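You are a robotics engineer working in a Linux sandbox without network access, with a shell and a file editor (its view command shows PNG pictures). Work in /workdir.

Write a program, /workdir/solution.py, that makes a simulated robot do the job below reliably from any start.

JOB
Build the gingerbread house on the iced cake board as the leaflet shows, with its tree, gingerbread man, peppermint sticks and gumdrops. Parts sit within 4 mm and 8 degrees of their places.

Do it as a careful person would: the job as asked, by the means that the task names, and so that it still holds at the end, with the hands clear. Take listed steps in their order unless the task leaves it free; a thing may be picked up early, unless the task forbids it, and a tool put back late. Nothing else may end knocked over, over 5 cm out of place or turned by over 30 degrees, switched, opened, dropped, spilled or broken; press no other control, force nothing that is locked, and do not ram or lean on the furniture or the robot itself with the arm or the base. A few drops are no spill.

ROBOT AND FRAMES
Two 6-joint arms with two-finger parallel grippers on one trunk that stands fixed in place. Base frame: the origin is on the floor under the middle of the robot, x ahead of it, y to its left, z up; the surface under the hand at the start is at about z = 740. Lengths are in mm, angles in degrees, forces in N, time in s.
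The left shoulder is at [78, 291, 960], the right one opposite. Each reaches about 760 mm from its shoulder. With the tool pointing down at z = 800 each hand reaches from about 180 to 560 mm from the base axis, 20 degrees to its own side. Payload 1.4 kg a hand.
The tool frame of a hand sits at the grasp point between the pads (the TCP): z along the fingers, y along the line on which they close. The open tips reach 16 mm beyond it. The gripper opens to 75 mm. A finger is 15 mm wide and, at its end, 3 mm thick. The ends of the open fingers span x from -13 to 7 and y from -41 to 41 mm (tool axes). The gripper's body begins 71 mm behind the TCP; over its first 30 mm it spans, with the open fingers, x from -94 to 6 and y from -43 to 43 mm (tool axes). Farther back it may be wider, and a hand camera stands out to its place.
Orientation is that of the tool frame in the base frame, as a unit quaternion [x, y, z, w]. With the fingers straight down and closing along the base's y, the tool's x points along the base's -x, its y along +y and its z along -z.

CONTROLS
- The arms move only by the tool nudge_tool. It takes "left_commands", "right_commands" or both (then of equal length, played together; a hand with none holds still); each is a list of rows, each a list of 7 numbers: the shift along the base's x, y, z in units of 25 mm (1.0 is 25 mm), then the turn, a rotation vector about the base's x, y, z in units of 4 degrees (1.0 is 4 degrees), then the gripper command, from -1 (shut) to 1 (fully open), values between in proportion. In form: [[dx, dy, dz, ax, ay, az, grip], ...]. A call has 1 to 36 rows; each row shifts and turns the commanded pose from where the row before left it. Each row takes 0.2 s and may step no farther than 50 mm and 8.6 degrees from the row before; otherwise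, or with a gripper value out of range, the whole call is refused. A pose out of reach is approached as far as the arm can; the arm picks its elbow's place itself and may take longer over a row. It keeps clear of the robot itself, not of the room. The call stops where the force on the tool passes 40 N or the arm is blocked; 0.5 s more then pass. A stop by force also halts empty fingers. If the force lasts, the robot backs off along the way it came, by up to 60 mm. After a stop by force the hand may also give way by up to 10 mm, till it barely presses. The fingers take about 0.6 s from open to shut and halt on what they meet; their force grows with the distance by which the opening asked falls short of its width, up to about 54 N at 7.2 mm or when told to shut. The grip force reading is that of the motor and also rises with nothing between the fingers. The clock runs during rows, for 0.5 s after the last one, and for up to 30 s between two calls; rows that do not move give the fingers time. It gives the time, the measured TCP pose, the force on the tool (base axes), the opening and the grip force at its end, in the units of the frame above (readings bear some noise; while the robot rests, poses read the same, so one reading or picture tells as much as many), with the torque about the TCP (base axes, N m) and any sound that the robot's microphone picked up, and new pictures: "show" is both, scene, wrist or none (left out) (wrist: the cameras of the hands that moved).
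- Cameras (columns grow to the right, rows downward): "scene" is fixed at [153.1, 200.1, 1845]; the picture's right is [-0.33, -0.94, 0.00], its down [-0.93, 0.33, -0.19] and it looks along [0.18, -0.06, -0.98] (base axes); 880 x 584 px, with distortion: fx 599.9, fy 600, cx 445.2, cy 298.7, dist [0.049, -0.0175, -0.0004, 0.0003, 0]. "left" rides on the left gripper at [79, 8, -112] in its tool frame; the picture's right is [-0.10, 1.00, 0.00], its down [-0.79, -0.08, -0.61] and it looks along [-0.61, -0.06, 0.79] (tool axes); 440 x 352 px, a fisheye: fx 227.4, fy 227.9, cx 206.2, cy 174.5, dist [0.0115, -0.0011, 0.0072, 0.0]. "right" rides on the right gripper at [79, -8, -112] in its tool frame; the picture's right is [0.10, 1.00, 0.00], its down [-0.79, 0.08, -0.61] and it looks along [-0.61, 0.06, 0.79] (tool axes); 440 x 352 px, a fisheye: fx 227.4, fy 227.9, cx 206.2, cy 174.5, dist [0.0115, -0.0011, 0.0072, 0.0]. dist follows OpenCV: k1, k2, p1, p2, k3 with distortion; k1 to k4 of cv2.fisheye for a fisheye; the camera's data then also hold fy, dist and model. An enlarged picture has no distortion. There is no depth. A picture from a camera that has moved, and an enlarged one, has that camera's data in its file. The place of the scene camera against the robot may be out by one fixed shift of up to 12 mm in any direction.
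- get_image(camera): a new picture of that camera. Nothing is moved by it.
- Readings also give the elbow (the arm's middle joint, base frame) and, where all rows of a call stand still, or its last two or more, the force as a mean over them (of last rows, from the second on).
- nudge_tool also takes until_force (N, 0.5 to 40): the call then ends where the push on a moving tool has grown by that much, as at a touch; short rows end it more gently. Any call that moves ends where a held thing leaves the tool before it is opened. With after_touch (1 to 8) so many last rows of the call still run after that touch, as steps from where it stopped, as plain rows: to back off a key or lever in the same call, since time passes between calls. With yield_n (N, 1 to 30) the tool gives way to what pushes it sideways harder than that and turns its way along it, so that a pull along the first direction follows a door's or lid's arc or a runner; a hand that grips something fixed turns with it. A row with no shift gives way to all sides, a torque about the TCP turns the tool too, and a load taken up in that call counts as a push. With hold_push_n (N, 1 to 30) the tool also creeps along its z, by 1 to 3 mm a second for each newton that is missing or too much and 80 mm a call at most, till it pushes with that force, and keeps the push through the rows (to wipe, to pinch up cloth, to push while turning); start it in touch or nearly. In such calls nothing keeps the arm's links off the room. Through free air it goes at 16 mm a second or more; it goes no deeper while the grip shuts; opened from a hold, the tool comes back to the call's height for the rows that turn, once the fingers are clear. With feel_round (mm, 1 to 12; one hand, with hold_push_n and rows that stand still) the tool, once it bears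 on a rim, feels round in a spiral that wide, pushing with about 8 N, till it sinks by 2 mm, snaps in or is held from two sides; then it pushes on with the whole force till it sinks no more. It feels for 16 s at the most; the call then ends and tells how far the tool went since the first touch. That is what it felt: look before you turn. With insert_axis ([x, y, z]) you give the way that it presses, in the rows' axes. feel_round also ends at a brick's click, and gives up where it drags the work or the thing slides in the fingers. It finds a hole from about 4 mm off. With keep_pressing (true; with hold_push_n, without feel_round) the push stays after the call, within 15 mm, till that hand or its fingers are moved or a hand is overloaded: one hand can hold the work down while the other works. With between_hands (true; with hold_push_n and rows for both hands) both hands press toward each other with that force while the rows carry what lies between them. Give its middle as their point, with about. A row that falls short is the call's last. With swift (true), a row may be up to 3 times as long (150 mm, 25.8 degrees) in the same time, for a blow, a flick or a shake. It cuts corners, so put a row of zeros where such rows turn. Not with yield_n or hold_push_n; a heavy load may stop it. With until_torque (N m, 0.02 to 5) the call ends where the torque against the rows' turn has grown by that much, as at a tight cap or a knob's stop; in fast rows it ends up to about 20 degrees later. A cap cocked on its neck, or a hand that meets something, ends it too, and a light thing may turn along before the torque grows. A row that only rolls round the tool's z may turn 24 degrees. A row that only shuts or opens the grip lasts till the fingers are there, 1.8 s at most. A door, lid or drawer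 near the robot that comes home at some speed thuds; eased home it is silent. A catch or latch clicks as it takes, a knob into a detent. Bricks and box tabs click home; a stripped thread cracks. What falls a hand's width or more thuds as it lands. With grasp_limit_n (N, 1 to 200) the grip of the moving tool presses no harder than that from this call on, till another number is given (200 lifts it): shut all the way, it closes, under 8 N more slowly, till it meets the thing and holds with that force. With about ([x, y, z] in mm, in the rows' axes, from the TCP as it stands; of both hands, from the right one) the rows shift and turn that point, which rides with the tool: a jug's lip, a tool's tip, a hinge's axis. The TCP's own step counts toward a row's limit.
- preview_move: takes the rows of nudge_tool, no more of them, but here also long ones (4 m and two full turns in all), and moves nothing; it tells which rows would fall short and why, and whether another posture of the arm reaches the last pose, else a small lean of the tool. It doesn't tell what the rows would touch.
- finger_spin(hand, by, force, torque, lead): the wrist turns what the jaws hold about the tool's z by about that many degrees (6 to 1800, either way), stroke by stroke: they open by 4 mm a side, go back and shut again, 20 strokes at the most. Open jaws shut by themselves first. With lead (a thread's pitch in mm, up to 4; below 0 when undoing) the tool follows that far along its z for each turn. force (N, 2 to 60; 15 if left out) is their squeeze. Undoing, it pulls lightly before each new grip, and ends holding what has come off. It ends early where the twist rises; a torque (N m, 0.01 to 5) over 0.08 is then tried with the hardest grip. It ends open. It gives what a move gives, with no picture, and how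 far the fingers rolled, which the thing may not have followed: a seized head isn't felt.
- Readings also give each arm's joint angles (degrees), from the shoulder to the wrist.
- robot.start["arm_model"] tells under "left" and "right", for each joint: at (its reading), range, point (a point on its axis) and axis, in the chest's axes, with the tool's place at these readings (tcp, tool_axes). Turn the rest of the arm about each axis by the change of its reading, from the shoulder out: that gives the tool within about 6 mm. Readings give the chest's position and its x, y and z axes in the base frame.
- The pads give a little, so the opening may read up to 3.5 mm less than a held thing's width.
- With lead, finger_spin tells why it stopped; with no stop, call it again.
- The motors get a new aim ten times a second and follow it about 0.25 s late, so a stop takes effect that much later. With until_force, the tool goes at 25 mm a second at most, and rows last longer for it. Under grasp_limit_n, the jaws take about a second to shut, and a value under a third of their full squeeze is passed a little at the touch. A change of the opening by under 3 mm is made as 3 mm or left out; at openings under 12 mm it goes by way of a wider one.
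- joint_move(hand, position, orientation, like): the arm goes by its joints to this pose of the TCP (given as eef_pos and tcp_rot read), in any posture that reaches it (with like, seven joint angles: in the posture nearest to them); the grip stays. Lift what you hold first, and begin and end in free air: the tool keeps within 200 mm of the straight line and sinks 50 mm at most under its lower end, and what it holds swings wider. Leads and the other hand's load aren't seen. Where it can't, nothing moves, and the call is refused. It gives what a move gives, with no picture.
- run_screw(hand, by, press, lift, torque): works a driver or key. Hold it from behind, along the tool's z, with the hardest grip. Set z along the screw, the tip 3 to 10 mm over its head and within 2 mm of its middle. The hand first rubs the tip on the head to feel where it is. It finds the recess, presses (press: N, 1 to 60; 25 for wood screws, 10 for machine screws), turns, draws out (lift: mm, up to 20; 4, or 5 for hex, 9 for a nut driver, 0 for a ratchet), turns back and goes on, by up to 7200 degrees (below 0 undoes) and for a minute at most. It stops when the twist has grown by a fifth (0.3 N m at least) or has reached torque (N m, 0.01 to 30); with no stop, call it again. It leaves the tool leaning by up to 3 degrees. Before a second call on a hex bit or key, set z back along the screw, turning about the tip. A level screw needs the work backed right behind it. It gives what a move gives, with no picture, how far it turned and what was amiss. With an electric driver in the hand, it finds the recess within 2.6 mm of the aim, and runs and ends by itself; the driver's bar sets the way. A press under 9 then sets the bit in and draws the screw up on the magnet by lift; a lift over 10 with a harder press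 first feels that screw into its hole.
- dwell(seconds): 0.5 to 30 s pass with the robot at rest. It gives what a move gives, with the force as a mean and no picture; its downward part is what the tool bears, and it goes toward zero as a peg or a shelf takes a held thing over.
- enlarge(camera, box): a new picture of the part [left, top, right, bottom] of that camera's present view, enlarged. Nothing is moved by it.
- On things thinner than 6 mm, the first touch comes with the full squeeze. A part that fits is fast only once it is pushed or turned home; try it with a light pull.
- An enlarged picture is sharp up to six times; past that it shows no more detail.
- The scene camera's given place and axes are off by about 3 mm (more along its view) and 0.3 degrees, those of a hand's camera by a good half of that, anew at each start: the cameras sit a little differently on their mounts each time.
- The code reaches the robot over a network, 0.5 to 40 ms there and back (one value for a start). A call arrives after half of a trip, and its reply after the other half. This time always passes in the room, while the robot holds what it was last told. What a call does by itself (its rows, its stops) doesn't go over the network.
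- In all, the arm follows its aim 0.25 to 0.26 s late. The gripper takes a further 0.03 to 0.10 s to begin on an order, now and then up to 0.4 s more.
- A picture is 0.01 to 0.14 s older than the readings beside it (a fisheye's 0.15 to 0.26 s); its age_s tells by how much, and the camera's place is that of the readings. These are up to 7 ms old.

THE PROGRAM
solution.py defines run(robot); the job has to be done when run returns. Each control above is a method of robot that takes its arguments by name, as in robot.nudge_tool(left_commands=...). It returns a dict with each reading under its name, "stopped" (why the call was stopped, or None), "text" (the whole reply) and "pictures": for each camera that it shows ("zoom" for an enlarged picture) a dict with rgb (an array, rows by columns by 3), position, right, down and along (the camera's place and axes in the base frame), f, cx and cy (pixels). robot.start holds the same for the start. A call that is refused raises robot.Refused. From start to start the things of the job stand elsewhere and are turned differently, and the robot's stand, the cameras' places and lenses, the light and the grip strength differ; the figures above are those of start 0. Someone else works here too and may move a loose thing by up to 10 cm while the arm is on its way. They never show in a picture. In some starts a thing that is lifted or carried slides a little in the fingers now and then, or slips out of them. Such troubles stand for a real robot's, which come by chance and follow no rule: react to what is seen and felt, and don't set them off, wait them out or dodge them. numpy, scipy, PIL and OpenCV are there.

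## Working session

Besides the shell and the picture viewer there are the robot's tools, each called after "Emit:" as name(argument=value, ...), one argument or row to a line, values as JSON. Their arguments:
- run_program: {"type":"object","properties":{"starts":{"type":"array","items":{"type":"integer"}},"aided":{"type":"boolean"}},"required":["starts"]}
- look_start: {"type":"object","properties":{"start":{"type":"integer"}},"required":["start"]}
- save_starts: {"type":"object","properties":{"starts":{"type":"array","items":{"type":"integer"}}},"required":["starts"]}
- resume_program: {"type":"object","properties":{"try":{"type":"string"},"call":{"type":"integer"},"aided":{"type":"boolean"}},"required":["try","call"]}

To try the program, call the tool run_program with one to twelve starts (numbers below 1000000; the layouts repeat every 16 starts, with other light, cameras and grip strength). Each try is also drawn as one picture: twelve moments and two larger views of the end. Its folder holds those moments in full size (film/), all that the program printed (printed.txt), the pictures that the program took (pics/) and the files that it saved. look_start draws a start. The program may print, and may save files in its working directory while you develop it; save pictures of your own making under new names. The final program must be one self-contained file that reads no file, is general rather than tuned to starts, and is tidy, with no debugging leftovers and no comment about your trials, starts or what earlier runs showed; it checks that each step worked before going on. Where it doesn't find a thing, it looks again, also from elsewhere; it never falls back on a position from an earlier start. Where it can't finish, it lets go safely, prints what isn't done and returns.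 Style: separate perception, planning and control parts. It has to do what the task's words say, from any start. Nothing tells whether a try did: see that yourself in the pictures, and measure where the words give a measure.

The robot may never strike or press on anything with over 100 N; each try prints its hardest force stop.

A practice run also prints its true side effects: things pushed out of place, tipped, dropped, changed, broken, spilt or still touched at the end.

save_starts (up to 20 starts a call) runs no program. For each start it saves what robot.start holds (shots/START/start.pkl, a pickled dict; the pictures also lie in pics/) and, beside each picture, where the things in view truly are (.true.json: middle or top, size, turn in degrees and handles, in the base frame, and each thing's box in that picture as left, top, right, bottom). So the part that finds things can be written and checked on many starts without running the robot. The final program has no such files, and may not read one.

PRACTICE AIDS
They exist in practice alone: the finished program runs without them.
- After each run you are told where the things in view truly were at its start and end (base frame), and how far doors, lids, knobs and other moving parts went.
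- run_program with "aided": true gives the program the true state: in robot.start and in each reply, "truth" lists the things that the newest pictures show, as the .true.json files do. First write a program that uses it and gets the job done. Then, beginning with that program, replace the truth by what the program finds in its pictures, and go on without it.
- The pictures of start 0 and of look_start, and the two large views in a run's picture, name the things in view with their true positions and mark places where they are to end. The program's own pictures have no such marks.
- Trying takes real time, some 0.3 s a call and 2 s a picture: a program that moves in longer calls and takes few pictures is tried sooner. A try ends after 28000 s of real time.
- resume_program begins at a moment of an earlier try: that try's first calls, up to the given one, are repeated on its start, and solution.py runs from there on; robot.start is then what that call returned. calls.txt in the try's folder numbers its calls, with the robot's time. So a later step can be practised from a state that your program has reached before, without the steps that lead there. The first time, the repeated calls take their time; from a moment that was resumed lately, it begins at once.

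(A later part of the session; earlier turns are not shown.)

Emit:
run_program(
  starts=[96,97,98,100,101,103,104,105,107,109,110,111],
  aided=true,
)

```text
start 96: the program ran to its end; ended at 1517 s after 1157 calls; force stops 0; side effects: none; picture: runs/053_start96/film.png
truly, at the start (base frame, mm): iced cake board middle [421.0, 13.0, 752.0], turned 173.0 degrees; gingerbread wall middle [360.0, 250.0, 779.0], turned -95.0 degrees; doorway gable middle [463.0, 241.0, 801.0], turned -95.0 degrees; tree half middle [487.0, 419.0, 789.0], turned -97.0 degrees; gingerbread roof middle [351.0, -426.0, 752.0], turned -160.0 degrees; gingerbread wall middle [411.0, 246.0, 779.0], turned -95.0 degrees; window gable middle [515.0, 237.0, 801.0], turned -95.0 degrees; tree half middle [539.0, 412.0, 789.0], turned -97.0 degrees; gingerbread roof middle [395.0, -206.0, 752.0], turned 1.0 degrees; gingerbread door cookie middle [384.0, 432.0, 773.0], turned -97.0 degrees; gingerbread man middle [436.0, 426.0, 778.0], turned -97.0 degrees; gingerbread chimney middle [479.0, -453.0, 763.0], turned -34.0 degrees; peppermint stick middle [478.0, -202.0, 775.0], turned -91.0 degrees; peppermint stick middle [478.0, -242.0, 775.0], turned -91.0 degrees; red gumdrop middle [288.0, -185.0, 750.0], turned -28.0 degrees; green gumdrop middle [467.0, -304.0, 750.0], turned -119.0 degrees
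truly, at the end (base frame, mm): iced cake board middle [390.0, 11.0, 752.0], turned 173.0 degrees; gingerbread wall middle [373.0, -9.0, 781.0], turned -97.0 degrees; doorway gable middle [422.0, 33.0, 803.0], turned -7.0 degrees; tree half middle [295.0, -20.0, 791.0], turned 173.0 degrees; gingerbread roof middle [457.0, -19.0, 839.0], turned 172.0 degrees; gingerbread wall middle [458.0, -20.0, 781.0], turned -97.0 degrees; window gable middle [409.0, -62.0, 803.0], turned -7.0 degrees; tree half middle [295.0, -19.0, 791.0], turned 83.0 degrees; gingerbread roof middle [374.0, -8.0, 839.0], turned -8.0 degrees; gingerbread door cookie middle [445.0, 53.0, 775.0], turned -97.0 degrees; gingerbread man middle [499.0, 72.0, 780.0], turned 173.0 degrees; gingerbread chimney middle [416.0, -13.0, 877.0], turned -8.0 degrees; peppermint stick middle [400.0, 100.0, 781.0], turned -48.0 degrees; peppermint stick middle [457.0, 92.0, 781.0], turned -108.0 degrees; red gumdrop middle [352.0, 90.0, 759.0], turned 105.0 degrees; green gumdrop middle [319.0, 96.0, 759.0], turned -85.0 degrees
The left hand has set the wall.
The left hand has set the wall.
The left hand has set the door.
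The left hand has set the window gable.
The left hand has set the doorway gable.
The right hand has set the roof.
The right hand has set the roof.
The left hand has set the lower tree half.
The right hand has set the chimney.
The left hand has set the man.
The left hand has set the upper tree half.
The right hand has set the yellow gumdrop.
The right hand has set the green gumdrop.
The right hand has set the red gumdrop.
The right hand has set the stick.
The right hand has set the stick.
The house is built.

start 97: the program ran to its end; ended at 1532 s after 1177 calls; force stops 0; side effects: none; picture: runs/053_start97/film.png
truly, at the start (base frame, mm): iced cake board middle [377.0, 40.0, 752.0], turned -180.0 degrees; gingerbread wall middle [242.0, 285.0, 779.0], turned -100.0 degrees; doorway gable middle [345.0, 267.0, 801.0], turned -100.0 degrees; tree half middle [346.0, 465.0, 789.0], turned -98.0 degrees; gingerbread roof middle [294.0, -177.0, 752.0], turned -2.0 degrees; gingerbread wall middle [294.0, 276.0, 779.0], turned -100.0 degrees; window gable middle [396.0, 258.0, 801.0], turned -100.0 degrees; tree half middle [398.0, 458.0, 789.0], turned -98.0 degrees; gingerbread roof middle [415.0, -214.0, 752.0], turned -8.0 degrees; gingerbread door cookie middle [243.0, 479.0, 773.0], turned -98.0 degrees; gingerbread man middle [295.0, 472.0, 778.0], turned -98.0 degrees; gingerbread chimney middle [509.0, -389.0, 763.0], turned -37.0 degrees; peppermint stick middle [516.0, -195.0, 775.0], turned -92.0 degrees; peppermint stick middle [515.0, -235.0, 775.0], turned -92.0 degrees; red gumdrop middle [506.0, -110.0, 750.0], turned 9.0 degrees; green gumdrop middle [360.0, -387.0, 750.0], turned -98.0 degrees
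truly, at the end (base frame, mm): iced cake board middle [377.0, 41.0, 752.0], turned -180.0 degrees; gingerbread wall middle [363.0, 19.0, 781.0], turned 91.0 degrees; doorway gable middle [404.0, 68.0, 803.0], turned -179.0 degrees; tree half middle [287.0, -3.0, 791.0], turned -179.0 degrees; gingerbread roof middle [447.0, 20.0, 839.0], turned 1.0 degrees; gingerbread wall middle [448.0, 20.0, 781.0], turned 91.0 degrees; window gable middle [406.0, -28.0, 803.0], turned -179.0 degrees; tree half middle [287.0, -3.0, 791.0], turned 92.0 degrees; gingerbread roof middle [363.0, 19.0, 839.0], turned 1.0 degrees; gingerbread door cookie middle [426.0, 90.0, 775.0], turned -90.0 degrees; gingerbread man middle [476.0, 115.0, 780.0], turned -179.0 degrees; gingerbread chimney middle [405.0, 21.0, 877.0], turned 1.0 degrees; peppermint stick middle [375.0, 130.0, 781.0], turned -79.0 degrees; peppermint stick middle [433.0, 131.0, 781.0], turned -81.0 degrees; red gumdrop middle [329.0, 115.0, 759.0], turned -8.0 degrees; green gumdrop middle [296.0, 114.0, 759.0], turned 85.0 degrees
The left hand has set the wall.
The left hand has set the wall.
The left hand has set the door.
The left hand has set the window gable.
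The left hand has set the doorway gable.
The right hand has set the roof.
The left hand has set the roof.
The left hand has set the lower tree half.
The right hand has set the chimney.
The left hand has set the man.
The left hand has set the upper tree half.
The right hand has set the yellow gumdrop.
The right hand has set the green gumdrop.
The right hand has set the red gumdrop.
The right hand has set the stick.
The right hand has set the stick.
The house is built.

start 98: the program ran to its end; ended at 1553 s after 1223 calls; force stops 0; side effects: ginger stick0 broken; picture: runs/053_start98/film.png
truly, at the start (base frame, mm): iced cake board middle [460.0, 23.0, 752.0], turned 4.0 degrees; gingerbread wall middle [389.0, 242.0, 779.0], turned -92.0 degrees; doorway gable middle [492.0, 238.0, 801.0], turned -92.0 degrees; tree half middle [513.0, 378.0, 789.0], turned -97.0 degrees; gingerbread roof middle [377.0, -241.0, 752.0], turned -19.0 degrees; gingerbread wall middle [441.0, 240.0, 779.0], turned -92.0 degrees; window gable middle [544.0, 236.0, 801.0], turned -92.0 degrees; tree half middle [564.0, 372.0, 789.0], turned -97.0 degrees; gingerbread roof middle [496.0, -276.0, 752.0], turned -1.0 degrees; gingerbread door cookie middle [409.0, 390.0, 773.0], turned -97.0 degrees; gingerbread man middle [461.0, 384.0, 778.0], turned -97.0 degrees; gingerbread chimney middle [432.0, -455.0, 763.0], turned -170.0 degrees; peppermint stick middle [603.0, -210.0, 775.0], turned -122.0 degrees; peppermint stick middle [582.0, -245.0, 775.0], turned -122.0 degrees; red gumdrop middle [583.0, -318.0, 750.0], turned -6.0 degrees; green gumdrop middle [449.0, -126.0, 750.0], turned 146.0 degrees
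truly, at the end (base frame, mm): iced cake board middle [461.0, 25.0, 752.0], turned 5.0 degrees; gingerbread wall middle [389.0, 40.0, 781.0], turned -86.0 degrees; doorway gable middle [437.0, -4.0, 803.0], turned 4.0 degrees; tree half middle [548.0, 74.0, 791.0], turned -175.0 degrees; gingerbread roof middle [476.0, 47.0, 839.0], turned 4.0 degrees; gingerbread wall middle [476.0, 48.0, 781.0], turned -85.0 degrees; window gable middle [430.0, 92.0, 803.0], turned 4.0 degrees; tree half middle [548.0, 73.0, 791.0], turned 97.0 degrees; gingerbread roof middle [391.0, 40.0, 839.0], turned 4.0 degrees; gingerbread door cookie middle [417.0, -29.0, 775.0], turned -85.0 degrees; gingerbread man middle [368.0, -58.0, 780.0], turned -175.0 degrees; gingerbread chimney middle [433.0, 45.0, 877.0], turned -176.0 degrees; peppermint stick middle [471.0, -63.0, 781.0], turned -36.0 degrees; peppermint stick middle [414.0, -68.0, 781.0], turned -35.0 degrees; red gumdrop middle [516.0, -44.0, 759.0], turned 97.0 degrees; green gumdrop middle [548.0, -42.0, 759.0], turned 108.0 degrees
The left hand has set the wall.
The left hand has set the wall.
The left hand has set the door.
The left hand has set the window gable.
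The left hand has set the doorway gable.
The left hand has set the roof.
Setback with the roof: the right arm does not reach
Setback with the roof: there is no way for the left arm
The left hand has set the roof.
The left hand has set the lower tree half.
The right hand has set the chimney.
The left hand has set the man.
The left hand has set the upper tree half.
The right hand has set the yellow gumdrop.
The right hand has set the green gumdrop.
The right hand has set the red gumdrop.
The right hand has set the stick.
The right hand has set the stick.
The house is built.

start 100: the program ran to its end; ended at 1574 s after 1016 calls; force stops 0; side effects: none; picture: runs/053_start100/film.png
truly, at the start (base frame, mm): iced cake board middle [311.0, 23.0, 752.0], turned -1.0 degrees; gingerbread wall middle [186.0, 248.0, 779.0], turned -89.0 degrees; doorway gable middle [290.0, 249.0, 801.0], turned -89.0 degrees; tree half middle [400.0, 388.0, 789.0], turned -93.0 degrees; gingerbread roof middle [213.0, -225.0, 752.0], turned -7.0 degrees; gingerbread wall middle [238.0, 248.0, 779.0], turned -89.0 degrees; window gable middle [342.0, 250.0, 801.0], turned -89.0 degrees; tree half middle [452.0, 386.0, 789.0], turned -93.0 degrees; gingerbread roof middle [302.0, -438.0, 752.0], turned -22.0 degrees; gingerbread door cookie middle [296.0, 394.0, 773.0], turned -93.0 degrees; gingerbread man middle [348.0, 391.0, 778.0], turned -93.0 degrees; gingerbread chimney middle [410.0, -316.0, 763.0], turned -163.0 degrees; peppermint stick middle [414.0, -139.0, 775.0], turned -124.0 degrees; peppermint stick middle [392.0, -173.0, 775.0], turned -124.0 degrees; red gumdrop middle [404.0, -257.0, 750.0], turned 30.0 degrees; green gumdrop middle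 [333.0, -306.0, 750.0], turned 132.0 degrees
truly, at the end (base frame, mm): iced cake board middle [311.0, 22.0, 752.0], turned -1.0 degrees; gingerbread wall middle [327.0, 45.0, 781.0], turned 89.0 degrees; doorway gable middle [283.0, -3.0, 803.0], turned -1.0 degrees; tree half middle [422.0, 131.0, 759.0], turned -158.0 degrees; gingerbread roof middle [213.0, -225.0, 752.0], turned -7.0 degrees; gingerbread wall middle [240.0, 46.0, 781.0], turned -91.0 degrees; window gable middle [284.0, 94.0, 803.0], turned 0.0 degrees; tree half middle [455.0, 386.0, 789.0], turned -92.0 degrees; gingerbread roof middle [401.0, 35.0, 762.0], turned 172.0 degrees; gingerbread door cookie middle [261.0, -26.0, 775.0], turned -91.0 degrees; gingerbread man middle [209.0, -49.0, 780.0], turned 179.0 degrees; gingerbread chimney middle [410.0, -316.0, 763.0], turned -163.0 degrees; peppermint stick middle [311.0, -66.0, 781.0], turned 160.0 degrees; peppermint stick middle [252.0, -65.0, 781.0], turned 160.0 degrees; red gumdrop middle [357.0, -53.0, 759.0], turned -11.0 degrees; green gumdrop middle [389.0, -53.0, 759.0], turned 111.0 degrees
The left hand has set the wall.
The left hand has set the wall.
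The left hand has set the door.
The left hand has set the window gable.
The left hand has set the doorway gable.
Setback with the roof: stopped in row 5 (right hand): the held thing left the tool; the commanded pose is now the measured one
Giving up a step: the roof is not to be found
Setback with the lower tree half: lost sight of the lower tree half
Giving up a step: the lower tree half has fallen flat
The left hand has set the man.
Setback with the yellow gumdrop: lost sight of the board
The right hand has set the yellow gumdrop.
The right hand has set the green gumdrop.
The right hand has set the red gumdrop.
The right hand has set the stick.
The right hand has set the stick.
Not done: roof, roof, lower tree half, chimney, upper tree half

start 101: the program ran to its end; ended at 1651 s after 1247 calls; force stops 0; side effects: none; picture: runs/053_start101/film.png
truly, at the start (base frame, mm): iced cake board middle [357.0, 11.0, 752.0], turned -95.0 degrees; gingerbread wall middle [207.0, 240.0, 779.0], turned -90.0 degrees; doorway gable middle [311.0, 240.0, 801.0], turned -90.0 degrees; tree half middle [347.0, 400.0, 789.0], turned -117.0 degrees; gingerbread roof middle [244.0, -274.0, 752.0], turned -1.0 degrees; gingerbread wall middle [259.0, 240.0, 779.0], turned -90.0 degrees; window gable middle [363.0, 240.0, 801.0], turned -90.0 degrees; tree half middle [393.0, 376.0, 789.0], turned -117.0 degrees; gingerbread roof middle [363.0, -267.0, 752.0], turned -4.0 degrees; gingerbread door cookie middle [255.0, 448.0, 773.0], turned -117.0 degrees; gingerbread man middle [301.0, 424.0, 778.0], turned -117.0 degrees; gingerbread chimney middle [466.0, -346.0, 763.0], turned 35.0 degrees; peppermint stick middle [473.0, -213.0, 775.0],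 turned -77.0 degrees; peppermint stick middle [482.0, -252.0, 775.0], turned -77.0 degrees; red gumdrop middle [478.0, -455.0, 750.0], turned 166.0 degrees; green gumdrop middle [329.0, -444.0, 750.0], turned 172.0 degrees
truly, at the end (base frame, mm): iced cake board middle [357.0, 11.0, 752.0], turned -95.0 degrees; gingerbread wall middle [377.0, -6.0, 781.0], turned -5.0 degrees; doorway gable middle [333.0, 40.0, 803.0], turned -95.0 degrees; tree half middle [391.0, -83.0, 791.0], turned 85.0 degrees; gingerbread roof middle [385.0, 78.0, 839.0], turned 85.0 degrees; gingerbread wall middle [385.0, 79.0, 781.0], turned -5.0 degrees; window gable middle [429.0, 32.0, 803.0], turned -95.0 degrees; tree half middle [392.0, -83.0, 791.0], turned 177.0 degrees; gingerbread roof middle [377.0, -6.0, 839.0], turned -95.0 degrees; gingerbread door cookie middle [312.0, 65.0, 775.0], turned 175.0 degrees; gingerbread man middle [293.0, 117.0, 780.0], turned 86.0 degrees; gingerbread chimney middle [383.0, 36.0, 877.0], turned 85.0 degrees; peppermint stick middle [273.0, 74.0, 781.0], turned -35.0 degrees; peppermint stick middle [268.0, 17.0, 781.0], turned -55.0 degrees; red gumdrop middle [279.0, -31.0, 759.0], turned -119.0 degrees; green gumdrop middle [276.0, -63.0, 759.0], turned -164.0 degrees
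The left hand has set the wall.
The left hand has set the wall.
The left hand has set the door.
The left hand has set the window gable.
The left hand has set the doorway gable.
The right hand has set the roof.
The left hand has set the roof.
The left hand has set the lower tree half.
The right hand has set the chimney.
The left hand has set the man.
The left hand has set the upper tree half.
The right hand has set the yellow gumdrop.
The right hand has set the green gumdrop.
Setback with the red gumdrop: lost sight of the red gumdrop
The right hand has set the red gumdrop.
The right hand has set the stick.
The right hand has set the stick.
The house is built.

start 103: the program ran to its end; ended at 1626 s after 1279 calls; force stops 0; side effects: none; picture: runs/053_start103/film.png
truly, at the start (base frame, mm): iced cake board middle [498.0, -6.0, 752.0], turned -86.0 degrees; gingerbread wall middle [378.0, 252.0, 779.0], turned -91.0 degrees; doorway gable middle [482.0, 251.0, 801.0], turned -91.0 degrees; tree half middle [542.0, 425.0, 789.0], turned -90.0 degrees; gingerbread roof middle [397.0, -452.0, 752.0], turned -179.0 degrees; gingerbread wall middle [430.0, 251.0, 779.0], turned -91.0 degrees; window gable middle [534.0, 250.0, 801.0], turned -91.0 degrees; tree half middle [594.0, 425.0, 789.0], turned -90.0 degrees; gingerbread roof middle [451.0, -231.0, 752.0], turned 1.0 degrees; gingerbread door cookie middle [438.0, 424.0, 773.0], turned -90.0 degrees; gingerbread man middle [490.0, 424.0, 778.0], turned -90.0 degrees; gingerbread chimney middle [591.0, -425.0, 763.0], turned -7.0 degrees; peppermint stick middle [544.0, -187.0, 775.0], turned -102.0 degrees; peppermint stick middle [535.0, -226.0, 775.0], turned -102.0 degrees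; red gumdrop middle [630.0, -324.0, 750.0], turned -72.0 degrees; green gumdrop middle [606.0, -222.0, 750.0], turned 71.0 degrees
truly, at the end (base frame, mm): iced cake board middle [500.0, -5.0, 752.0], turned -86.0 degrees; gingerbread wall middle [518.0, 66.0, 781.0], turned 5.0 degrees; doorway gable middle [473.0, 21.0, 803.0], turned -86.0 degrees; tree half middle [548.0, -93.0, 791.0], turned -86.0 degrees; gingerbread roof middle [525.0, -18.0, 839.0], turned -86.0 degrees; gingerbread wall middle [523.0, -19.0, 781.0], turned 4.0 degrees; window gable middle [569.0, 27.0, 803.0], turned -86.0 degrees; tree half middle [549.0, -94.0, 791.0], turned -174.0 degrees; gingerbread roof middle [519.0, 66.0, 839.0], turned 94.0 degrees; gingerbread door cookie middle [448.0, 41.0, 775.0], turned -176.0 degrees; gingerbread man middle [419.0, 89.0, 780.0], turned 95.0 degrees; gingerbread chimney middle [521.0, 21.0, 877.0], turned 94.0 degrees; peppermint stick middle [407.0, 45.0, 781.0], turned -46.0 degrees; peppermint stick middle [412.0, -13.0, 781.0], turned 14.0 degrees; red gumdrop middle [430.0, -57.0, 759.0], turned -8.0 degrees; green gumdrop middle [432.0, -90.0, 759.0], turned 105.0 degrees
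The left hand has set the wall.
The left hand has set the wall.
The left hand has set the door.
The left hand has set the window gable.
The left hand has set the doorway gable.
The right hand has set the roof.
The left hand has set the roof.
The left hand has set the lower tree half.
The right hand has set the chimney.
The left hand has set the man.
The left hand has set the upper tree half.
The right hand has set the yellow gumdrop.
Setback with the green gumdrop: lost sight of the green gumdrop
The right hand has set the green gumdrop.
Setback with the red gumdrop: lost sight of the red gumdrop
The right hand has set the red gumdrop.
The right hand has set the stick.
The right hand has set the stick.
The house is built.

start 104: the program ran to its end; ended at 1564 s after 1222 calls; force stops 0; side effects: none; picture: runs/053_start104/film.png
truly, at the start (base frame, mm): iced cake board middle [475.0, 57.0, 752.0], turned -83.0 degrees; gingerbread wall middle [289.0, 300.0, 779.0], turned -88.0 degrees; doorway gable middle [393.0, 304.0, 801.0], turned -88.0 degrees; tree half middle [453.0, 462.0, 789.0], turned -81.0 degrees; gingerbread roof middle [334.0, -385.0, 752.0], turned -74.0 degrees; gingerbread wall middle [341.0, 302.0, 779.0], turned -88.0 degrees; window gable middle [445.0, 306.0, 801.0], turned -88.0 degrees; tree half middle [504.0, 470.0, 789.0], turned -81.0 degrees; gingerbread roof middle [361.0, -184.0, 752.0], turned -25.0 degrees; gingerbread door cookie middle [350.0, 445.0, 773.0], turned -81.0 degrees; gingerbread man middle [402.0, 453.0, 778.0], turned -81.0 degrees; gingerbread chimney middle [494.0, -429.0, 763.0], turned 134.0 degrees; peppermint stick middle [487.0, -195.0, 775.0], turned -98.0 degrees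; peppermint stick middle [482.0, -235.0, 775.0], turned -98.0 degrees; red gumdrop middle [470.0, -301.0, 750.0], turned 57.0 degrees; green gumdrop middle [553.0, -253.0, 750.0], turned -32.0 degrees
truly, at the end (base frame, mm): iced cake board middle [479.0, 60.0, 752.0], turned -83.0 degrees; gingerbread wall middle [493.0, 132.0, 781.0], turned 6.0 degrees; doorway gable middle [451.0, 84.0, 803.0], turned -84.0 degrees; tree half middle [531.0, -25.0, 791.0], turned 98.0 degrees; gingerbread roof middle [504.0, 47.0, 839.0], turned -84.0 degrees; gingerbread wall middle [503.0, 47.0, 781.0], turned 6.0 degrees; window gable middle [546.0, 94.0, 803.0], turned -84.0 degrees; tree half middle [532.0, -26.0, 791.0], turned -173.0 degrees; gingerbread roof middle [495.0, 131.0, 839.0], turned 96.0 degrees; gingerbread door cookie middle [424.0, 103.0, 775.0], turned -173.0 degrees; gingerbread man middle [403.0, 152.0, 779.0], turned 97.0 degrees; gingerbread chimney middle [497.0, 89.0, 877.0], turned 96.0 degrees; peppermint stick middle [384.0, 106.0, 781.0], turned -104.0 degrees; peppermint stick middle [391.0, 48.0, 781.0], turned 17.0 degrees; red gumdrop middle [410.0, 4.0, 759.0], turned 113.0 degrees; green gumdrop middle [413.0, -29.0, 759.0], turned 64.0 degrees
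The left hand has set the wall.
The left hand has set the wall.
The left hand has set the door.
The left hand has set the window gable.
The left hand has set the doorway gable.
The right hand has set the roof.
The left hand has set the roof.
The left hand has set the lower tree half.
The right hand has set the chimney.
The left hand has set the man.
The left hand has set the upper tree half.
The right hand has set the yellow gumdrop.
The right hand has set the green gumdrop.
The right hand has set the red gumdrop.
The right hand has set the stick.
The right hand has set the stick.
The house is built.

start 105: the program ran to its end; ended at 1432 s after 1126 calls; force stops 0; side effects: none; picture: runs/053_start105/film.png
truly, at the start (base frame, mm): iced cake board middle [415.0, -12.0, 752.0], turned -3.0 degrees; gingerbread wall middle [314.0, 256.0, 779.0], turned -90.0 degrees; doorway gable middle [418.0, 255.0, 801.0], turned -90.0 degrees; tree half middle [411.0, 423.0, 789.0], turned -96.0 degrees; gingerbread roof middle [310.0, -224.0, 752.0], turned -8.0 degrees; gingerbread wall middle [366.0, 255.0, 779.0], turned -90.0 degrees; window gable middle [470.0, 255.0, 801.0], turned -90.0 degrees; tree half middle [463.0, 418.0, 789.0], turned -96.0 degrees; gingerbread roof middle [424.0, -212.0, 752.0], turned 3.0 degrees; gingerbread door cookie middle [308.0, 433.0, 773.0], turned -96.0 degrees; gingerbread man middle [360.0, 428.0, 778.0], turned -96.0 degrees; gingerbread chimney middle [517.0, -424.0, 763.0], turned -160.0 degrees; peppermint stick middle [580.0, -261.0, 775.0], turned -85.0 degrees; peppermint stick middle [583.0, -301.0, 775.0], turned -85.0 degrees; red gumdrop middle [464.0, -402.0, 750.0], turned -82.0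 degrees; green gumdrop middle [503.0, -224.0, 750.0], turned 8.0 degrees
truly, at the end (base frame, mm): iced cake board middle [415.0, -12.0, 752.0], turned -3.0 degrees; gingerbread wall middle [346.0, 14.0, 781.0], turned -93.0 degrees; doorway gable middle [387.0, -36.0, 803.0], turned -3.0 degrees; tree half middle [508.0, 24.0, 791.0], turned 178.0 degrees; gingerbread roof middle [348.0, 14.0, 839.0], turned -3.0 degrees; gingerbread wall middle [432.0, 10.0, 781.0], turned -93.0 degrees; window gable middle [392.0, 61.0, 803.0], turned -3.0 degrees; tree half middle [507.0, 24.0, 791.0], turned 89.0 degrees; gingerbread roof middle [432.0, 10.0, 839.0], turned -3.0 degrees; gingerbread door cookie middle [363.0, -59.0, 775.0], turned -93.0 degrees; gingerbread man middle [311.0, -80.0, 780.0], turned 178.0 degrees; gingerbread chimney middle [390.0, 12.0, 877.0], turned 177.0 degrees; peppermint stick middle [354.0, -98.0, 781.0], turned 118.0 degrees; peppermint stick middle [412.0, -101.0, 781.0], turned 98.0 degrees; red gumdrop middle [459.0, -89.0, 759.0], turned -167.0 degrees; green gumdrop middle [493.0, -90.0, 759.0], turned 64.0 degrees
The left hand has set the wall.
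The left hand has set the wall.
The left hand has set the door.
The left hand has set the window gable.
The left hand has set the doorway gable.
The right hand has set the roof.
The right hand has set the roof.
The left hand has set the lower tree half.
The right hand has set the chimney.
The left hand has set the man.
The left hand has set the upper tree half.
The right hand has set the yellow gumdrop.
The right hand has set the green gumdrop.
The right hand has set the red gumdrop.
The right hand has set the stick.
The right hand has set the stick.
The house is built.

start 107: the program ran to its end; ended at 2376 s after 1757 calls; force stops 0; side effects: ginger tree0 broken; picture: runs/053_start107/film.png
truly, at the start (base frame, mm): iced cake board middle [431.0, 10.0, 752.0], turned 92.0 degrees; gingerbread wall middle [338.0, 239.0, 779.0], turned -87.0 degrees; doorway gable middle [442.0, 246.0, 801.0], turned -87.0 degrees; tree half middle [469.0, 410.0, 789.0], turned -93.0 degrees; gingerbread roof middle [316.0, -257.0, 752.0], turned 171.0 degrees; gingerbread wall middle [390.0, 242.0, 779.0], turned -87.0 degrees; window gable middle [494.0, 249.0, 801.0], turned -87.0 degrees; tree half middle [521.0, 407.0, 789.0], turned -93.0 degrees; gingerbread roof middle [496.0, -501.0, 752.0], turned 23.0 degrees; gingerbread door cookie middle [366.0, 416.0, 773.0], turned -93.0 degrees; gingerbread man middle [417.0, 413.0, 778.0], turned -93.0 degrees; gingerbread chimney middle [391.0, -372.0, 763.0], turned 47.0 degrees; peppermint stick middle [437.0, -261.0, 775.0], turned -79.0 degrees; peppermint stick middle [445.0, -300.0, 775.0], turned -79.0 degrees; red gumdrop middle [548.0, -323.0, 750.0], turned 134.0 degrees; green gumdrop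 middle [263.0, -438.0, 750.0], turned -33.0 degrees
truly, at the end (base frame, mm): iced cake board middle [429.0, 12.0, 752.0], turned 92.0 degrees; gingerbread wall middle [406.0, 31.0, 781.0], turned 2.0 degrees; doorway gable middle [456.0, -12.0, 803.0], turned -88.0 degrees; tree half middle [336.0, 132.0, 767.0], turned 34.0 degrees; gingerbread roof middle [409.0, -56.0, 839.0], turned 92.0 degrees; gingerbread wall middle [410.0, -58.0, 781.0], turned 2.0 degrees; window gable middle [360.0, -16.0, 803.0], turned -88.0 degrees; tree half middle [324.0, 140.0, 761.0], turned 67.0 degrees; gingerbread roof middle [407.0, 28.0, 839.0], turned 92.0 degrees; gingerbread door cookie middle [480.0, -35.0, 775.0], turned -178.0 degrees; gingerbread man middle [501.0, -33.0, 771.0], turned -69.0 degrees; gingerbread chimney middle [406.0, -14.0, 877.0], turned 92.0 degrees; peppermint stick middle [521.0, -40.0, 781.0], turned -89.0 degrees; peppermint stick middle [519.0, 17.0, 781.0], turned -110.0 degrees; red gumdrop middle [503.0, 63.0, 759.0], turned -20.0 degrees; green gumdrop middle [501.0, 97.0, 759.0], turned 86.0 degrees
The left hand has set the wall.
The left hand has set the wall.
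Setback with the door: lost sight of the narrow rack
Setback with the door: the door is off its place
The right hand has set the door.
The left hand has set the window gable.
The left hand has set the doorway gable.
The right hand has set the roof.
Setback with the roof: there is no room for the right arm
The right hand has set the roof.
The left hand has set the lower tree half.
The right hand has set the chimney.
Setback with the man: lost sight of the man
Giving up a step: the man has fallen flat
Setback with the upper tree half: lost sight of the upper tree half
Giving up a step: the upper tree half has fallen flat
The right hand has set the yellow gumdrop.
Setback with the green gumdrop: stopped in row 6 (right hand): the held thing left the tool; the commanded pose is now the measured one
The right hand has set the green gumdrop.
The left hand has set the red gumdrop.
The right hand has set the stick.
The right hand has set the stick.
Not done: man, upper tree half

start 109: the program ran to its end; ended at 1481 s after 1146 calls; force stops 0; side effects: none; picture: runs/053_start109/film.png
truly, at the start (base frame, mm): iced cake board middle [425.0, 20.0, 752.0], turned 8.0 degrees; gingerbread wall middle [343.0, 247.0, 779.0], turned -94.0 degrees; doorway gable middle [447.0, 240.0, 801.0], turned -94.0 degrees; tree half middle [424.0, 438.0, 789.0], turned -61.0 degrees; gingerbread roof middle [340.0, -295.0, 752.0], turned -177.0 degrees; gingerbread wall middle [395.0, 243.0, 779.0], turned -94.0 degrees; window gable middle [499.0, 236.0, 801.0], turned -94.0 degrees; tree half middle [470.0, 463.0, 789.0], turned -61.0 degrees; gingerbread roof middle [465.0, -230.0, 752.0], turned 18.0 degrees; gingerbread door cookie middle [333.0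, 388.0, 773.0], turned -61.0 degrees; gingerbread man middle [379.0, 413.0, 778.0], turned -61.0 degrees; gingerbread chimney middle [376.0, -408.0, 763.0], turned -13.0 degrees; peppermint stick middle [563.0, -243.0, 775.0], turned -92.0 degrees; peppermint stick middle [561.0, -283.0, 775.0], turned -92.0 degrees; red gumdrop middle [507.0, -347.0, 750.0], turned -174.0 degrees; green gumdrop middle [559.0, -185.0, 750.0], turned 89.0 degrees
truly, at the end (base frame, mm): iced cake board middle [426.0, 20.0, 752.0], turned 8.0 degrees; gingerbread wall middle [437.0, 44.0, 781.0], turned -82.0 degrees; doorway gable middle [403.0, -10.0, 803.0], turned 9.0 degrees; tree half middle [509.0, 70.0, 791.0], turned 9.0 degrees; gingerbread roof middle [437.0, 43.0, 839.0], turned -172.0 degrees; gingerbread wall middle [353.0, 31.0, 781.0], turned -82.0 degrees; window gable middle [389.0, 85.0, 803.0], turned 8.0 degrees; tree half middle [509.0, 72.0, 791.0], turned -80.0 degrees; gingerbread roof middle [354.0, 32.0, 839.0], turned -172.0 degrees; gingerbread door cookie middle [385.0, -36.0, 775.0], turned -81.0 degrees; gingerbread man middle [338.0, -70.0, 780.0], turned 8.0 degrees; gingerbread chimney middle [396.0, 37.0, 877.0], turned 8.0 degrees; peppermint stick middle [441.0, -68.0, 781.0], turned -52.0 degrees; peppermint stick middle [383.0, -76.0, 781.0], turned -32.0 degrees; red gumdrop middle [484.0, -47.0, 759.0], turned -146.0 degrees; green gumdrop middle [517.0, -41.0, 759.0], turned 138.0 degrees
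The left hand has set the wall.
The left hand has set the wall.
The left hand has set the door.
The left hand has set the window gable.
The left hand has set the doorway gable.
The left hand has set the roof.
The right hand has set the roof.
The left hand has set the lower tree half.
The right hand has set the chimney.
The left hand has set the man.
The left hand has set the upper tree half.
The right hand has set the yellow gumdrop.
The right hand has set the green gumdrop.
The right hand has set the red gumdrop.
The right hand has set the stick.
The right hand has set the stick.
The house is built.

start 110: the program ran to its end; ended at 1525 s after 1221 calls; force stops 0; side effects: none; picture: runs/053_start110/film.png
truly, at the start (base frame, mm): iced cake board middle [479.0, 54.0, 752.0], turned -98.0 degrees; gingerbread wall middle [307.0, 290.0, 779.0], turned -90.0 degrees; doorway gable middle [411.0, 290.0, 801.0], turned -90.0 degrees; tree half middle [437.0, 478.0, 789.0], turned -88.0 degrees; gingerbread roof middle [326.0, -285.0, 752.0], turned -7.0 degrees; gingerbread wall middle [359.0, 290.0, 779.0], turned -90.0 degrees; window gable middle [463.0, 290.0, 801.0], turned -90.0 degrees; tree half middle [489.0, 480.0, 789.0], turned -88.0 degrees; gingerbread roof middle [468.0, -183.0, 752.0], turned 6.0 degrees; gingerbread door cookie middle [333.0, 475.0, 773.0], turned -88.0 degrees; gingerbread man middle [385.0, 476.0, 778.0], turned -88.0 degrees; gingerbread chimney middle [429.0, -335.0, 763.0], turned 54.0 degrees; peppermint stick middle [580.0, -168.0, 775.0], turned -105.0 degrees; peppermint stick middle [570.0, -207.0, 775.0], turned -105.0 degrees; red gumdrop middle [374.0, -151.0, 750.0], turned 134.0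 degrees; green gumdrop middle [303.0, -167.0, 750.0], turned 35.0 degrees
truly, at the end (base frame, mm): iced cake board middle [479.0, 54.0, 752.0], turned -98.0 degrees; gingerbread wall middle [511.0, 122.0, 781.0], turned 172.0 degrees; doorway gable middle [458.0, 85.0, 803.0], turned 82.0 degrees; tree half middle [509.0, -41.0, 791.0], turned 83.0 degrees; gingerbread roof middle [500.0, 36.0, 839.0], turned -98.0 degrees; gingerbread wall middle [500.0, 37.0, 781.0], turned 172.0 degrees; window gable middle [553.0, 71.0, 803.0], turned -98.0 degrees; tree half middle [510.0, -41.0, 791.0], turned 174.0 degrees; gingerbread roof middle [512.0, 120.0, 839.0], turned 82.0 degrees; gingerbread door cookie middle [437.0, 109.0, 775.0], turned 173.0 degrees; gingerbread man middle [420.0, 163.0, 780.0], turned -97.0 degrees; gingerbread chimney middle [507.0, 78.0, 877.0], turned 82.0 degrees; peppermint stick middle [398.0, 122.0, 781.0], turned -37.0 degrees; peppermint stick middle [391.0, 64.0, 781.0], turned -38.0 degrees; red gumdrop middle [400.0, 17.0, 759.0], turned -124.0 degrees; green gumdrop middle [395.0, -17.0, 759.0], turned 0.0 degrees
The left hand has set the wall.
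The left hand has set the wall.
The left hand has set the door.
The left hand has set the window gable.
The left hand has set the doorway gable.
The right hand has set the roof.
The left hand has set the roof.
The left hand has set the lower tree half.
The right hand has set the chimney.
The left hand has set the man.
The left hand has set the upper tree half.
The right hand has set the yellow gumdrop.
The right hand has set the green gumdrop.
The right hand has set the red gumdrop.
The right hand has set the stick.
The right hand has set the stick.
The house is built.

start 111: the program ran to its end; ended at 1576 s after 1193 calls; force stops 0; side effects: none; picture: runs/053_start111/film.png
truly, at the start (base frame, mm): iced cake board middle [464.0, -17.0, 752.0], turned -94.0 degrees; gingerbread wall middle [438.0, 242.0, 779.0], turned -87.0 degrees; doorway gable middle [542.0, 248.0, 801.0], turned -87.0 degrees; tree half middle [444.0, 434.0, 789.0], turned -72.0 degrees; gingerbread roof middle [453.0, -483.0, 752.0], turned 66.0 degrees; gingerbread wall middle [490.0, 245.0, 779.0], turned -87.0 degrees; window gable middle [594.0, 251.0, 801.0], turned -87.0 degrees; tree half middle [493.0, 450.0, 789.0], turned -72.0 degrees; gingerbread roof middle [498.0, -240.0, 752.0], turned 0.0 degrees; gingerbread door cookie middle [345.0, 401.0, 773.0], turned -72.0 degrees; gingerbread man middle [394.0, 418.0, 778.0], turned -72.0 degrees; gingerbread chimney middle [409.0, -281.0, 763.0], turned -67.0 degrees; peppermint stick middle [606.0, -270.0, 775.0], turned -114.0 degrees; peppermint stick middle [590.0, -307.0, 775.0], turned -114.0 degrees; red gumdrop middle [477.0, -386.0, 750.0], turned -98.0 degrees; green gumdrop middle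 [303.0, -68.0, 750.0], turned 175.0 degrees
truly, at the end (base frame, mm): iced cake board middle [464.0, -17.0, 752.0], turned -94.0 degrees; gingerbread wall middle [491.0, 52.0, 781.0], turned -4.0 degrees; doorway gable middle [442.0, 12.0, 803.0], turned -94.0 degrees; tree half middle [501.0, -110.0, 791.0], turned -94.0 degrees; gingerbread roof middle [487.0, -34.0, 839.0], turned 86.0 degrees; gingerbread wall middle [486.0, -33.0, 781.0], turned -4.0 degrees; window gable middle [537.0, 5.0, 803.0], turned -94.0 degrees; tree half middle [502.0, -110.0, 791.0], turned 178.0 degrees; gingerbread roof middle [492.0, 51.0, 839.0], turned 86.0 degrees; gingerbread door cookie middle [419.0, 35.0, 775.0], turned 177.0 degrees; gingerbread man middle [398.0, 87.0, 780.0], turned 88.0 degrees; gingerbread chimney middle [489.0, 8.0, 877.0], turned -94.0 degrees; peppermint stick middle [379.0, 45.0, 781.0], turned -114.0 degrees; peppermint stick middle [375.0, -13.0, 781.0], turned -34.0 degrees; red gumdrop middle [387.0, -61.0, 759.0], turned -32.0 degrees; green gumdrop middle [386.0, -93.0, 759.0], turned -137.0 degrees
The left hand has set the wall.
The left hand has set the wall.
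The left hand has set the door.
The left hand has set the window gable.
The left hand has set the doorway gable.
The right hand has set the roof.
The left hand has set the roof.
The left hand has set the lower tree half.
The right hand has set the chimney.
The left hand has set the man.
The left hand has set the upper tree half.
The right hand has set the yellow gumdrop.
The right hand has set the green gumdrop.
The right hand has set the red gumdrop.
The right hand has set the stick.
The right hand has set the stick.
The house is built.
```

```bash
cd /workdir/runs; grep -h "opened\|gripped" 053_start*/log.txt | grep -A1 "opened" | grep -v "^--" | head -0; for d in 053_start*; do echo $d $(awk '/PLAN stick/{s=1} s&&/opened|gripped|  down/{printf "%s | ", $0}' $d/log.txt | sed 's/\[[0-9]* [0-9]*s\]//g; s/  */ /g'); done
```

```text
053_start100 opened 30.30 29.80 | down [0.0 -0.2 -0.1] 29.80 0.00 | gripped 9.10 7.20 | opened 30.30 30.00 | down [0.4 0.6 0.1] 30.00 0.10 | gripped 8.60 12.70 |
053_start101 opened 30.30 30.70 | down [-0.3 -0.1 -1.7] 30.70 0.10 | gripped 7.10 27.90 | opened 30.30 30.10 | down [0.0 1.0 0.8] 30.10 0.10 | gripped 7.10 28.20 |
053_start103 opened 30.30 30.20 | down [0.0 0.8 0.1] 30.20 0.10 | gripped 8.70 12.40 | opened 30.30 30.50 | down [0.6 0.1 -0.3] 30.50 0.10 | gripped 7.60 21.80 |
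053_start104 opened 30.30 30.00 | down [-0.5 0.9 -0.1] 30.00 0.10 | gripped 9.20 6.80 | opened 30.30 30.00 | down [0.3 0.3 1.4] 30.00 0.10 | gripped 7.40 26.10 |
053_start105 opened 30.30 30.50 | down [0.1 0.5 -0.8] 30.50 0.00 | gripped 7.40 22.90 | opened 30.30 30.40 | down [-0.3 0.5 0.9] 30.40 0.10 | gripped 7.50 25.00 |
053_start107 opened 30.30 30.70 | down [0.5 0.0 -1.2] 30.70 0.00 | gripped 8.90 8.60 | opened 30.30 30.00 | down [0.5 1.0 -0.6] 30.00 0.00 | gripped 9.20 6.60 |
053_start109 opened 30.30 30.40 | down [0.3 0.6 -0.7] 30.40 0.10 | gripped 7.40 25.50 | opened 30.30 30.40 | down [-0.3 0.3 -0.9] 30.40 0.00 | gripped 7.70 25.70 |
053_start110 opened 30.30 29.90 | down [-0.7 -0.2 0.5] 29.90 0.10 | gripped 9.20 6.60 | opened 30.30 30.10 | down [0.5 0.3 0.8] 30.10 0.00 | gripped 7.80 26.70 |
053_start111 opened 30.30 29.80 | down [-0.1 0.4 0.2] 29.80 0.10 | gripped 9.00 7.30 | opened 30.30 30.00 | down [-0.1 0.3 -0.3] 30.00 0.00 | gripped 7.80 25.90 |
053_start96 opened 30.30 30.80 | opened 30.00 29.60 | down [-0.8 -0.1 -1.1] 29.60 0.00 | gripped 8.90 8.80 | opened 30.30 30.00 | down [0.9 -0.5 1.2] 30.00 0.00 | gripped 9.10 5.80 |
053_start97 opened 30.30 30.60 | down [-1.5 1.3 0.1] 30.60 0.10 | gripped 7.50 25.00 | opened 30.30 30.60 | down [-0.7 -0.1 -0.4] 30.60 0.00 | gripped 8.80 10.20 |
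053_start98 opened 30.30 30.60 | down [0.5 0.6 0.7] 30.60 0.10 | gripped 8.80 10.50 | opened 30.30 29.90 | down [-0.3 -0.2 -0.7] 29.90 0.10 | gripped 6.00 39.90 |
```

```bash
cd /workdir/runs && grep -v "creep" 053_start100/log.txt | awk '/PLAN roof/{s=1} s' | head -60 | cut -c1-250
```

```text
[434 656s] PLAN roof right 2.20 0 20.00 [0.1 0.5 -0.9 -0.9 -3.4 22.1] 
[437 671s]   look roof (261,0.98) (261,0.98) hand [-0.4 -0.4 -0.7] thing [-3.9 0.9 -0.0] 0.10
[439 674s]   look roof (239,0.99) (239,0.99) hand [-0.2 -0.3 -0.1] thing [-1.4 -0.1 -0.0] 0.10
[439 674s]   room 39.78
[441 677s]   look roof (230,0.97) (230,0.97) hand [0.2 -0.2 0.4] thing [-0.2 0.0 0.0] 0.00
[441 677s]   hover 10.00 [0.1 0.2 0.4] [-0.0 -0.0 -0.1]
[445 679s]   look roof (225,0.97) (225,0.97) hand [-0.3 -0.3 -0.6] thing [-0.0 0.0 -0.0] 0.00
[445 679s]   down [-0.8 -0.2 -1.0] 40.10 0.10
[446 682s]   gripped 19.20 6.90
[448 684s]   gripped 19.70 3.60
[454 690s]   lifted 19.70 2.00
[455 690s]   in hand (255,0.93) [-0.3 -1.1 -1.1 -0.4 0.5 -1.0]
[458 702s]   pinch [63.1 65.8 70.1 69.5 67.4] 97.25
[458 702s]   board (((152,0.88),(147,0.81))) part [-0.1 0.1 -0.2 -0.2 -0.0 -0.1] hands ((0.94,0.60))
[458 702s]   room 17.37
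[459 706s] INTERRUPTED right stopped in row 5 (right hand): the held thing left the tool; the commanded pose is now the measured one ()
[459 706s] TROUBLE Stopped stopped in row 5 (right hand): the held thing left the tool; the commanded pose is now the measured one
[464 718s] seek roof ((0.35,408,25,177,2),(0.32,408,25,-2,2),(0.28,403,-24,177,2),(0.21,406,-15,-2,2),(0.15,393,-1,86,2),(0.15,390,-20,132,2)) 10
[466 725s] seek roof ((0.26,406,27,-3,2),(0.24,409,28,178,2),(0.23,402,-22,177,2),(0.20,407,-23,-3,2),(0.19,406,-26,154,2),(0.18,391,-4,100,2)) 10
[468 731s] seek roof ((0.21,409,28,177,2),(0.21,405,-11,168,2),(0.19,403,-24,156,2),(0.18,409,23,3,2),(0.16,407,-24,-1,2),(0.16,395,17,37,2)) 10
[468 731s]   no route right (26,0.60)
[470 738s] seek roof ((0.27,404,25,-3,2),(0.26,405,26,177,2),(0.26,407,52,177,2),(0.25,405,-10,-1,2),(0.24,412,54,-3,2),(0.23,401,-14,178,2)) 10
[472 745s] seek roof ((0.20,362,-4,14,2),(0.18,357,-4,105,2),(0.14,358,20,85,2),(0.13,360,-2,74,2),(0.13,363,16,61,2),(0.12,352,22,20,2)) 10
[474 751s] seek roof ((0.26,404,51,177,2),(0.22,404,46,-3,2),(0.13,383,57,89,2),(0.12,404,54,16,2),(0.11,394,23,76,2),(0.09,425,58,88,2)) 10
[476 758s] seek roof ((0.13,357,28,17,2),(0.11,362,27,70,2),(0.11,356,45,170,2),(0.11,354,75,174,2),(0.10,359,81,77,2),(0.09,355,73,9,2)) 10
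[478 765s] seek roof ((0.13,466,43,-3,2),(0.09,471,69,7,2),(0.07,463,81,129,2),(0.05,468,38,97,2),(0.04,462,79,70,2),(0.04,471,69,98,2)) 10
[480 773s] seek roof ((0.09,440,-118,148,2),(0.06,393,-119,166,2),(0.03,395,-211,140,2),(0.02,360,-112,163,2),(0.02,386,-211,164,2),(0.02,423,-223,164,2)) 10
[482 779s] seek roof ((0.17,157,-276,50,2),(0.14,156,-278,19,2),(0.09,157,-277,159,2),(0.00,164,-230,54,2),(0.00,156,-246,162,2),(0.00,164,-226,126,2)) 10
[484 784s] seek roof ((0.12,466,42,-3,2),(0.10,471,38,168,2),(0.09,471,69,7,2),(0.09,470,60,169,2),(0.06,467,101,104,2),(0.06,463,87,129,2)) 10
[486 791s] seek roof ((0.12,453,420,137,2),(0.11,448,432,37,2),(0.10,450,443,164,2),(0.10,453,440,-11,2),(0.09,450,440,140,2),(0.09,449,459,32,2)) 10
[488 796s] seek roof ((0.11,136,488,139,2),(0.06,147,483,33,2),(0.04,159,487,-1,2),(0.04,139,463,21,2),(0.03,149,487,2,2),(0.03,146,461,173,2)) 10
[490 801s] seek roof ((0.06,481,-139,0,2),(0.05,477,-204,179,2),(0.03,479,-138,106,2),(0.03,478,-163,79,2),(0.03,473,-114,96,2),(0.02,466,-188,47,2)) 10
[492 808s] seek roof ((0.13,492,401,56,2),(0.13,491,394,107,2),(0.12,489,400,83,2),(0.12,496,397,148,2),(0.12,492,452,54,2),(0.12,502,231,42,2)) 10
[494 814s] seek roof ((0.05,318,-317,71,2),(0.05,386,-316,169,2),(0.04,421,-318,-2,2),(0.04,410,-310,127,2),(0.03,420,-367,39,2),(0.02,375,-392,162,2)) 10
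[496 819s] seek roof ((0.07,143,-492,179,2),(0.05,135,-470,139,2),(0.04,145,-478,99,2),(0.04,144,-516,74,2),(0.03,147,-519,15,2),(0.02,140,-520,153,2)) 10
[498 824s] seek roof ((0.09,333,636,49,2),(0.09,328,634,129,2),(0.09,291,634,40,2),(0.08,333,638,78,2),(0.08,284,633,124,2),(0.06,291,634,95,2)) 10
[500 829s] seek roof ((0.13,139,637,46,2),(0.10,144,639,94,2),(0.10,174,629,80,2),(0.09,142,640,21,2),(0.09,169,640,178,2),(0.08,164,635,58,2)) 10
[502 835s] seek roof ((0.05,731,-454,80,2),(0.05,725,-436,78,2),(0.03,467,-323,87,2),(0.03,465,-314,141,2),(0.02,466,-353,101,2),(0.02,468,-342,45,2)) 10
[504 841s] seek roof ((0.06,487,630,56,2),(0.06,475,630,123,2),(0.03,481,594,5,2),(0.02,482,639,6,2),(0.02,489,635,101,2),(0.02,471,639,174,2)) 10
[504 841s] GIVEN UP the roof is not to be found
[505 843s] STATE 505 cpu 595.74
[505 843s] PLAN lower tree half left 0.30 0 20.00 [-0.1 0.0 -1.0 0.6 -0.0 38.0] 
[508 852s]   look lower tree half (305,0.91) (71,0.97) hand [-0.0 0.2 -2.1] thing [-1.6 2.0 -0.0] 0.10
[510 854s]   look lower tree half (300,0.77) (66,0.79) hand [-0.2 -0.1 -1.5] thing [0.4 -0.4 -0.0] 0.10
[510 854s]   room 10.12
[512 857s]   look lower tree half (298,0.75) (63,0.62) hand [-0.0 -0.3 0.3] thing [0.0 -0.2 0.0] 0.00
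[512 857s]   hover 10.00 [-0.1 -0.2 0.9] [0.1 -0.1 0.1]
[517 860s]   look lower tree half (287,0.77) (55,0.59) hand [-0.1 -0.1 -0.1] thing [0.0 -0.0 -0.0] 0.10
[517 860s]   down [0.5 0.3 1.7] 26.40 0.00
[518 863s]   gripped 4.80 11.70
[523 868s]   lifted 4.80 11.00
[524 868s]   in hand (52,0.70) [0.1 -0.2 -0.3 0.4 0.7 -0.3]
[528 881s]   board (((206,0.57),(32,0.46)),((103,0.58),(60,0.82))) part [-0.3 -0.1 0.3 -0.1 -1.1 -0.4] hands ((2.51,0.68),(0.89,0.44))
[528 881s]   room 41.77
[531 884s]   board (((152,0.52),(35,0.49)),((110,0.58),(60,0.79))) part [0.4 -0.0 0.1 -0.1 -0.3 -0.1] hands ((0.55,0.43),(0.73,0.19))
[531 884s]   hover 19.50 [20.2 20.2 20.5 20.5] off [1.6 1.7] place [1.6 -1.5 20.4 0.0 -0.3 -0.4] TRUE ([1.9 0.0 20.0],0,1) astray ()
[536 887s]   board (((147,0.51),(35,0.49)),((112,0.58),(58,0.77))) part [0.3 -0.0 0.8 -0.0 -0.4 0.1] hands ((2.05,0.09),(0.91,0.24))
[536 887s]   moved 13.00 False [18.7 18.7 19.6 19.5] off [1.5 1.5] place [1.5 -1.4 19.1 -0.3 -0.8 -0.2] TRUE ([0.9 -0.0 19.0],0,1) astray ()
[538 887s]   board (((149,0.52),(33,0.47)),((111,0.58),(60,0.80))) part [0.0 -0.0 0.2 -0.0 -0.2 0.0] hands ((0.47,0.18),(0.37,0.12))
[538 887s]   moved 3.50 False [18.4 18.4 19.5 19.4] off [1.7 1.6] place [1.6 -1.5 18.9 -0.5 -1.0 -0.1] TRUE ([0.9 -0.0 19.0],0,1) astray ()
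```

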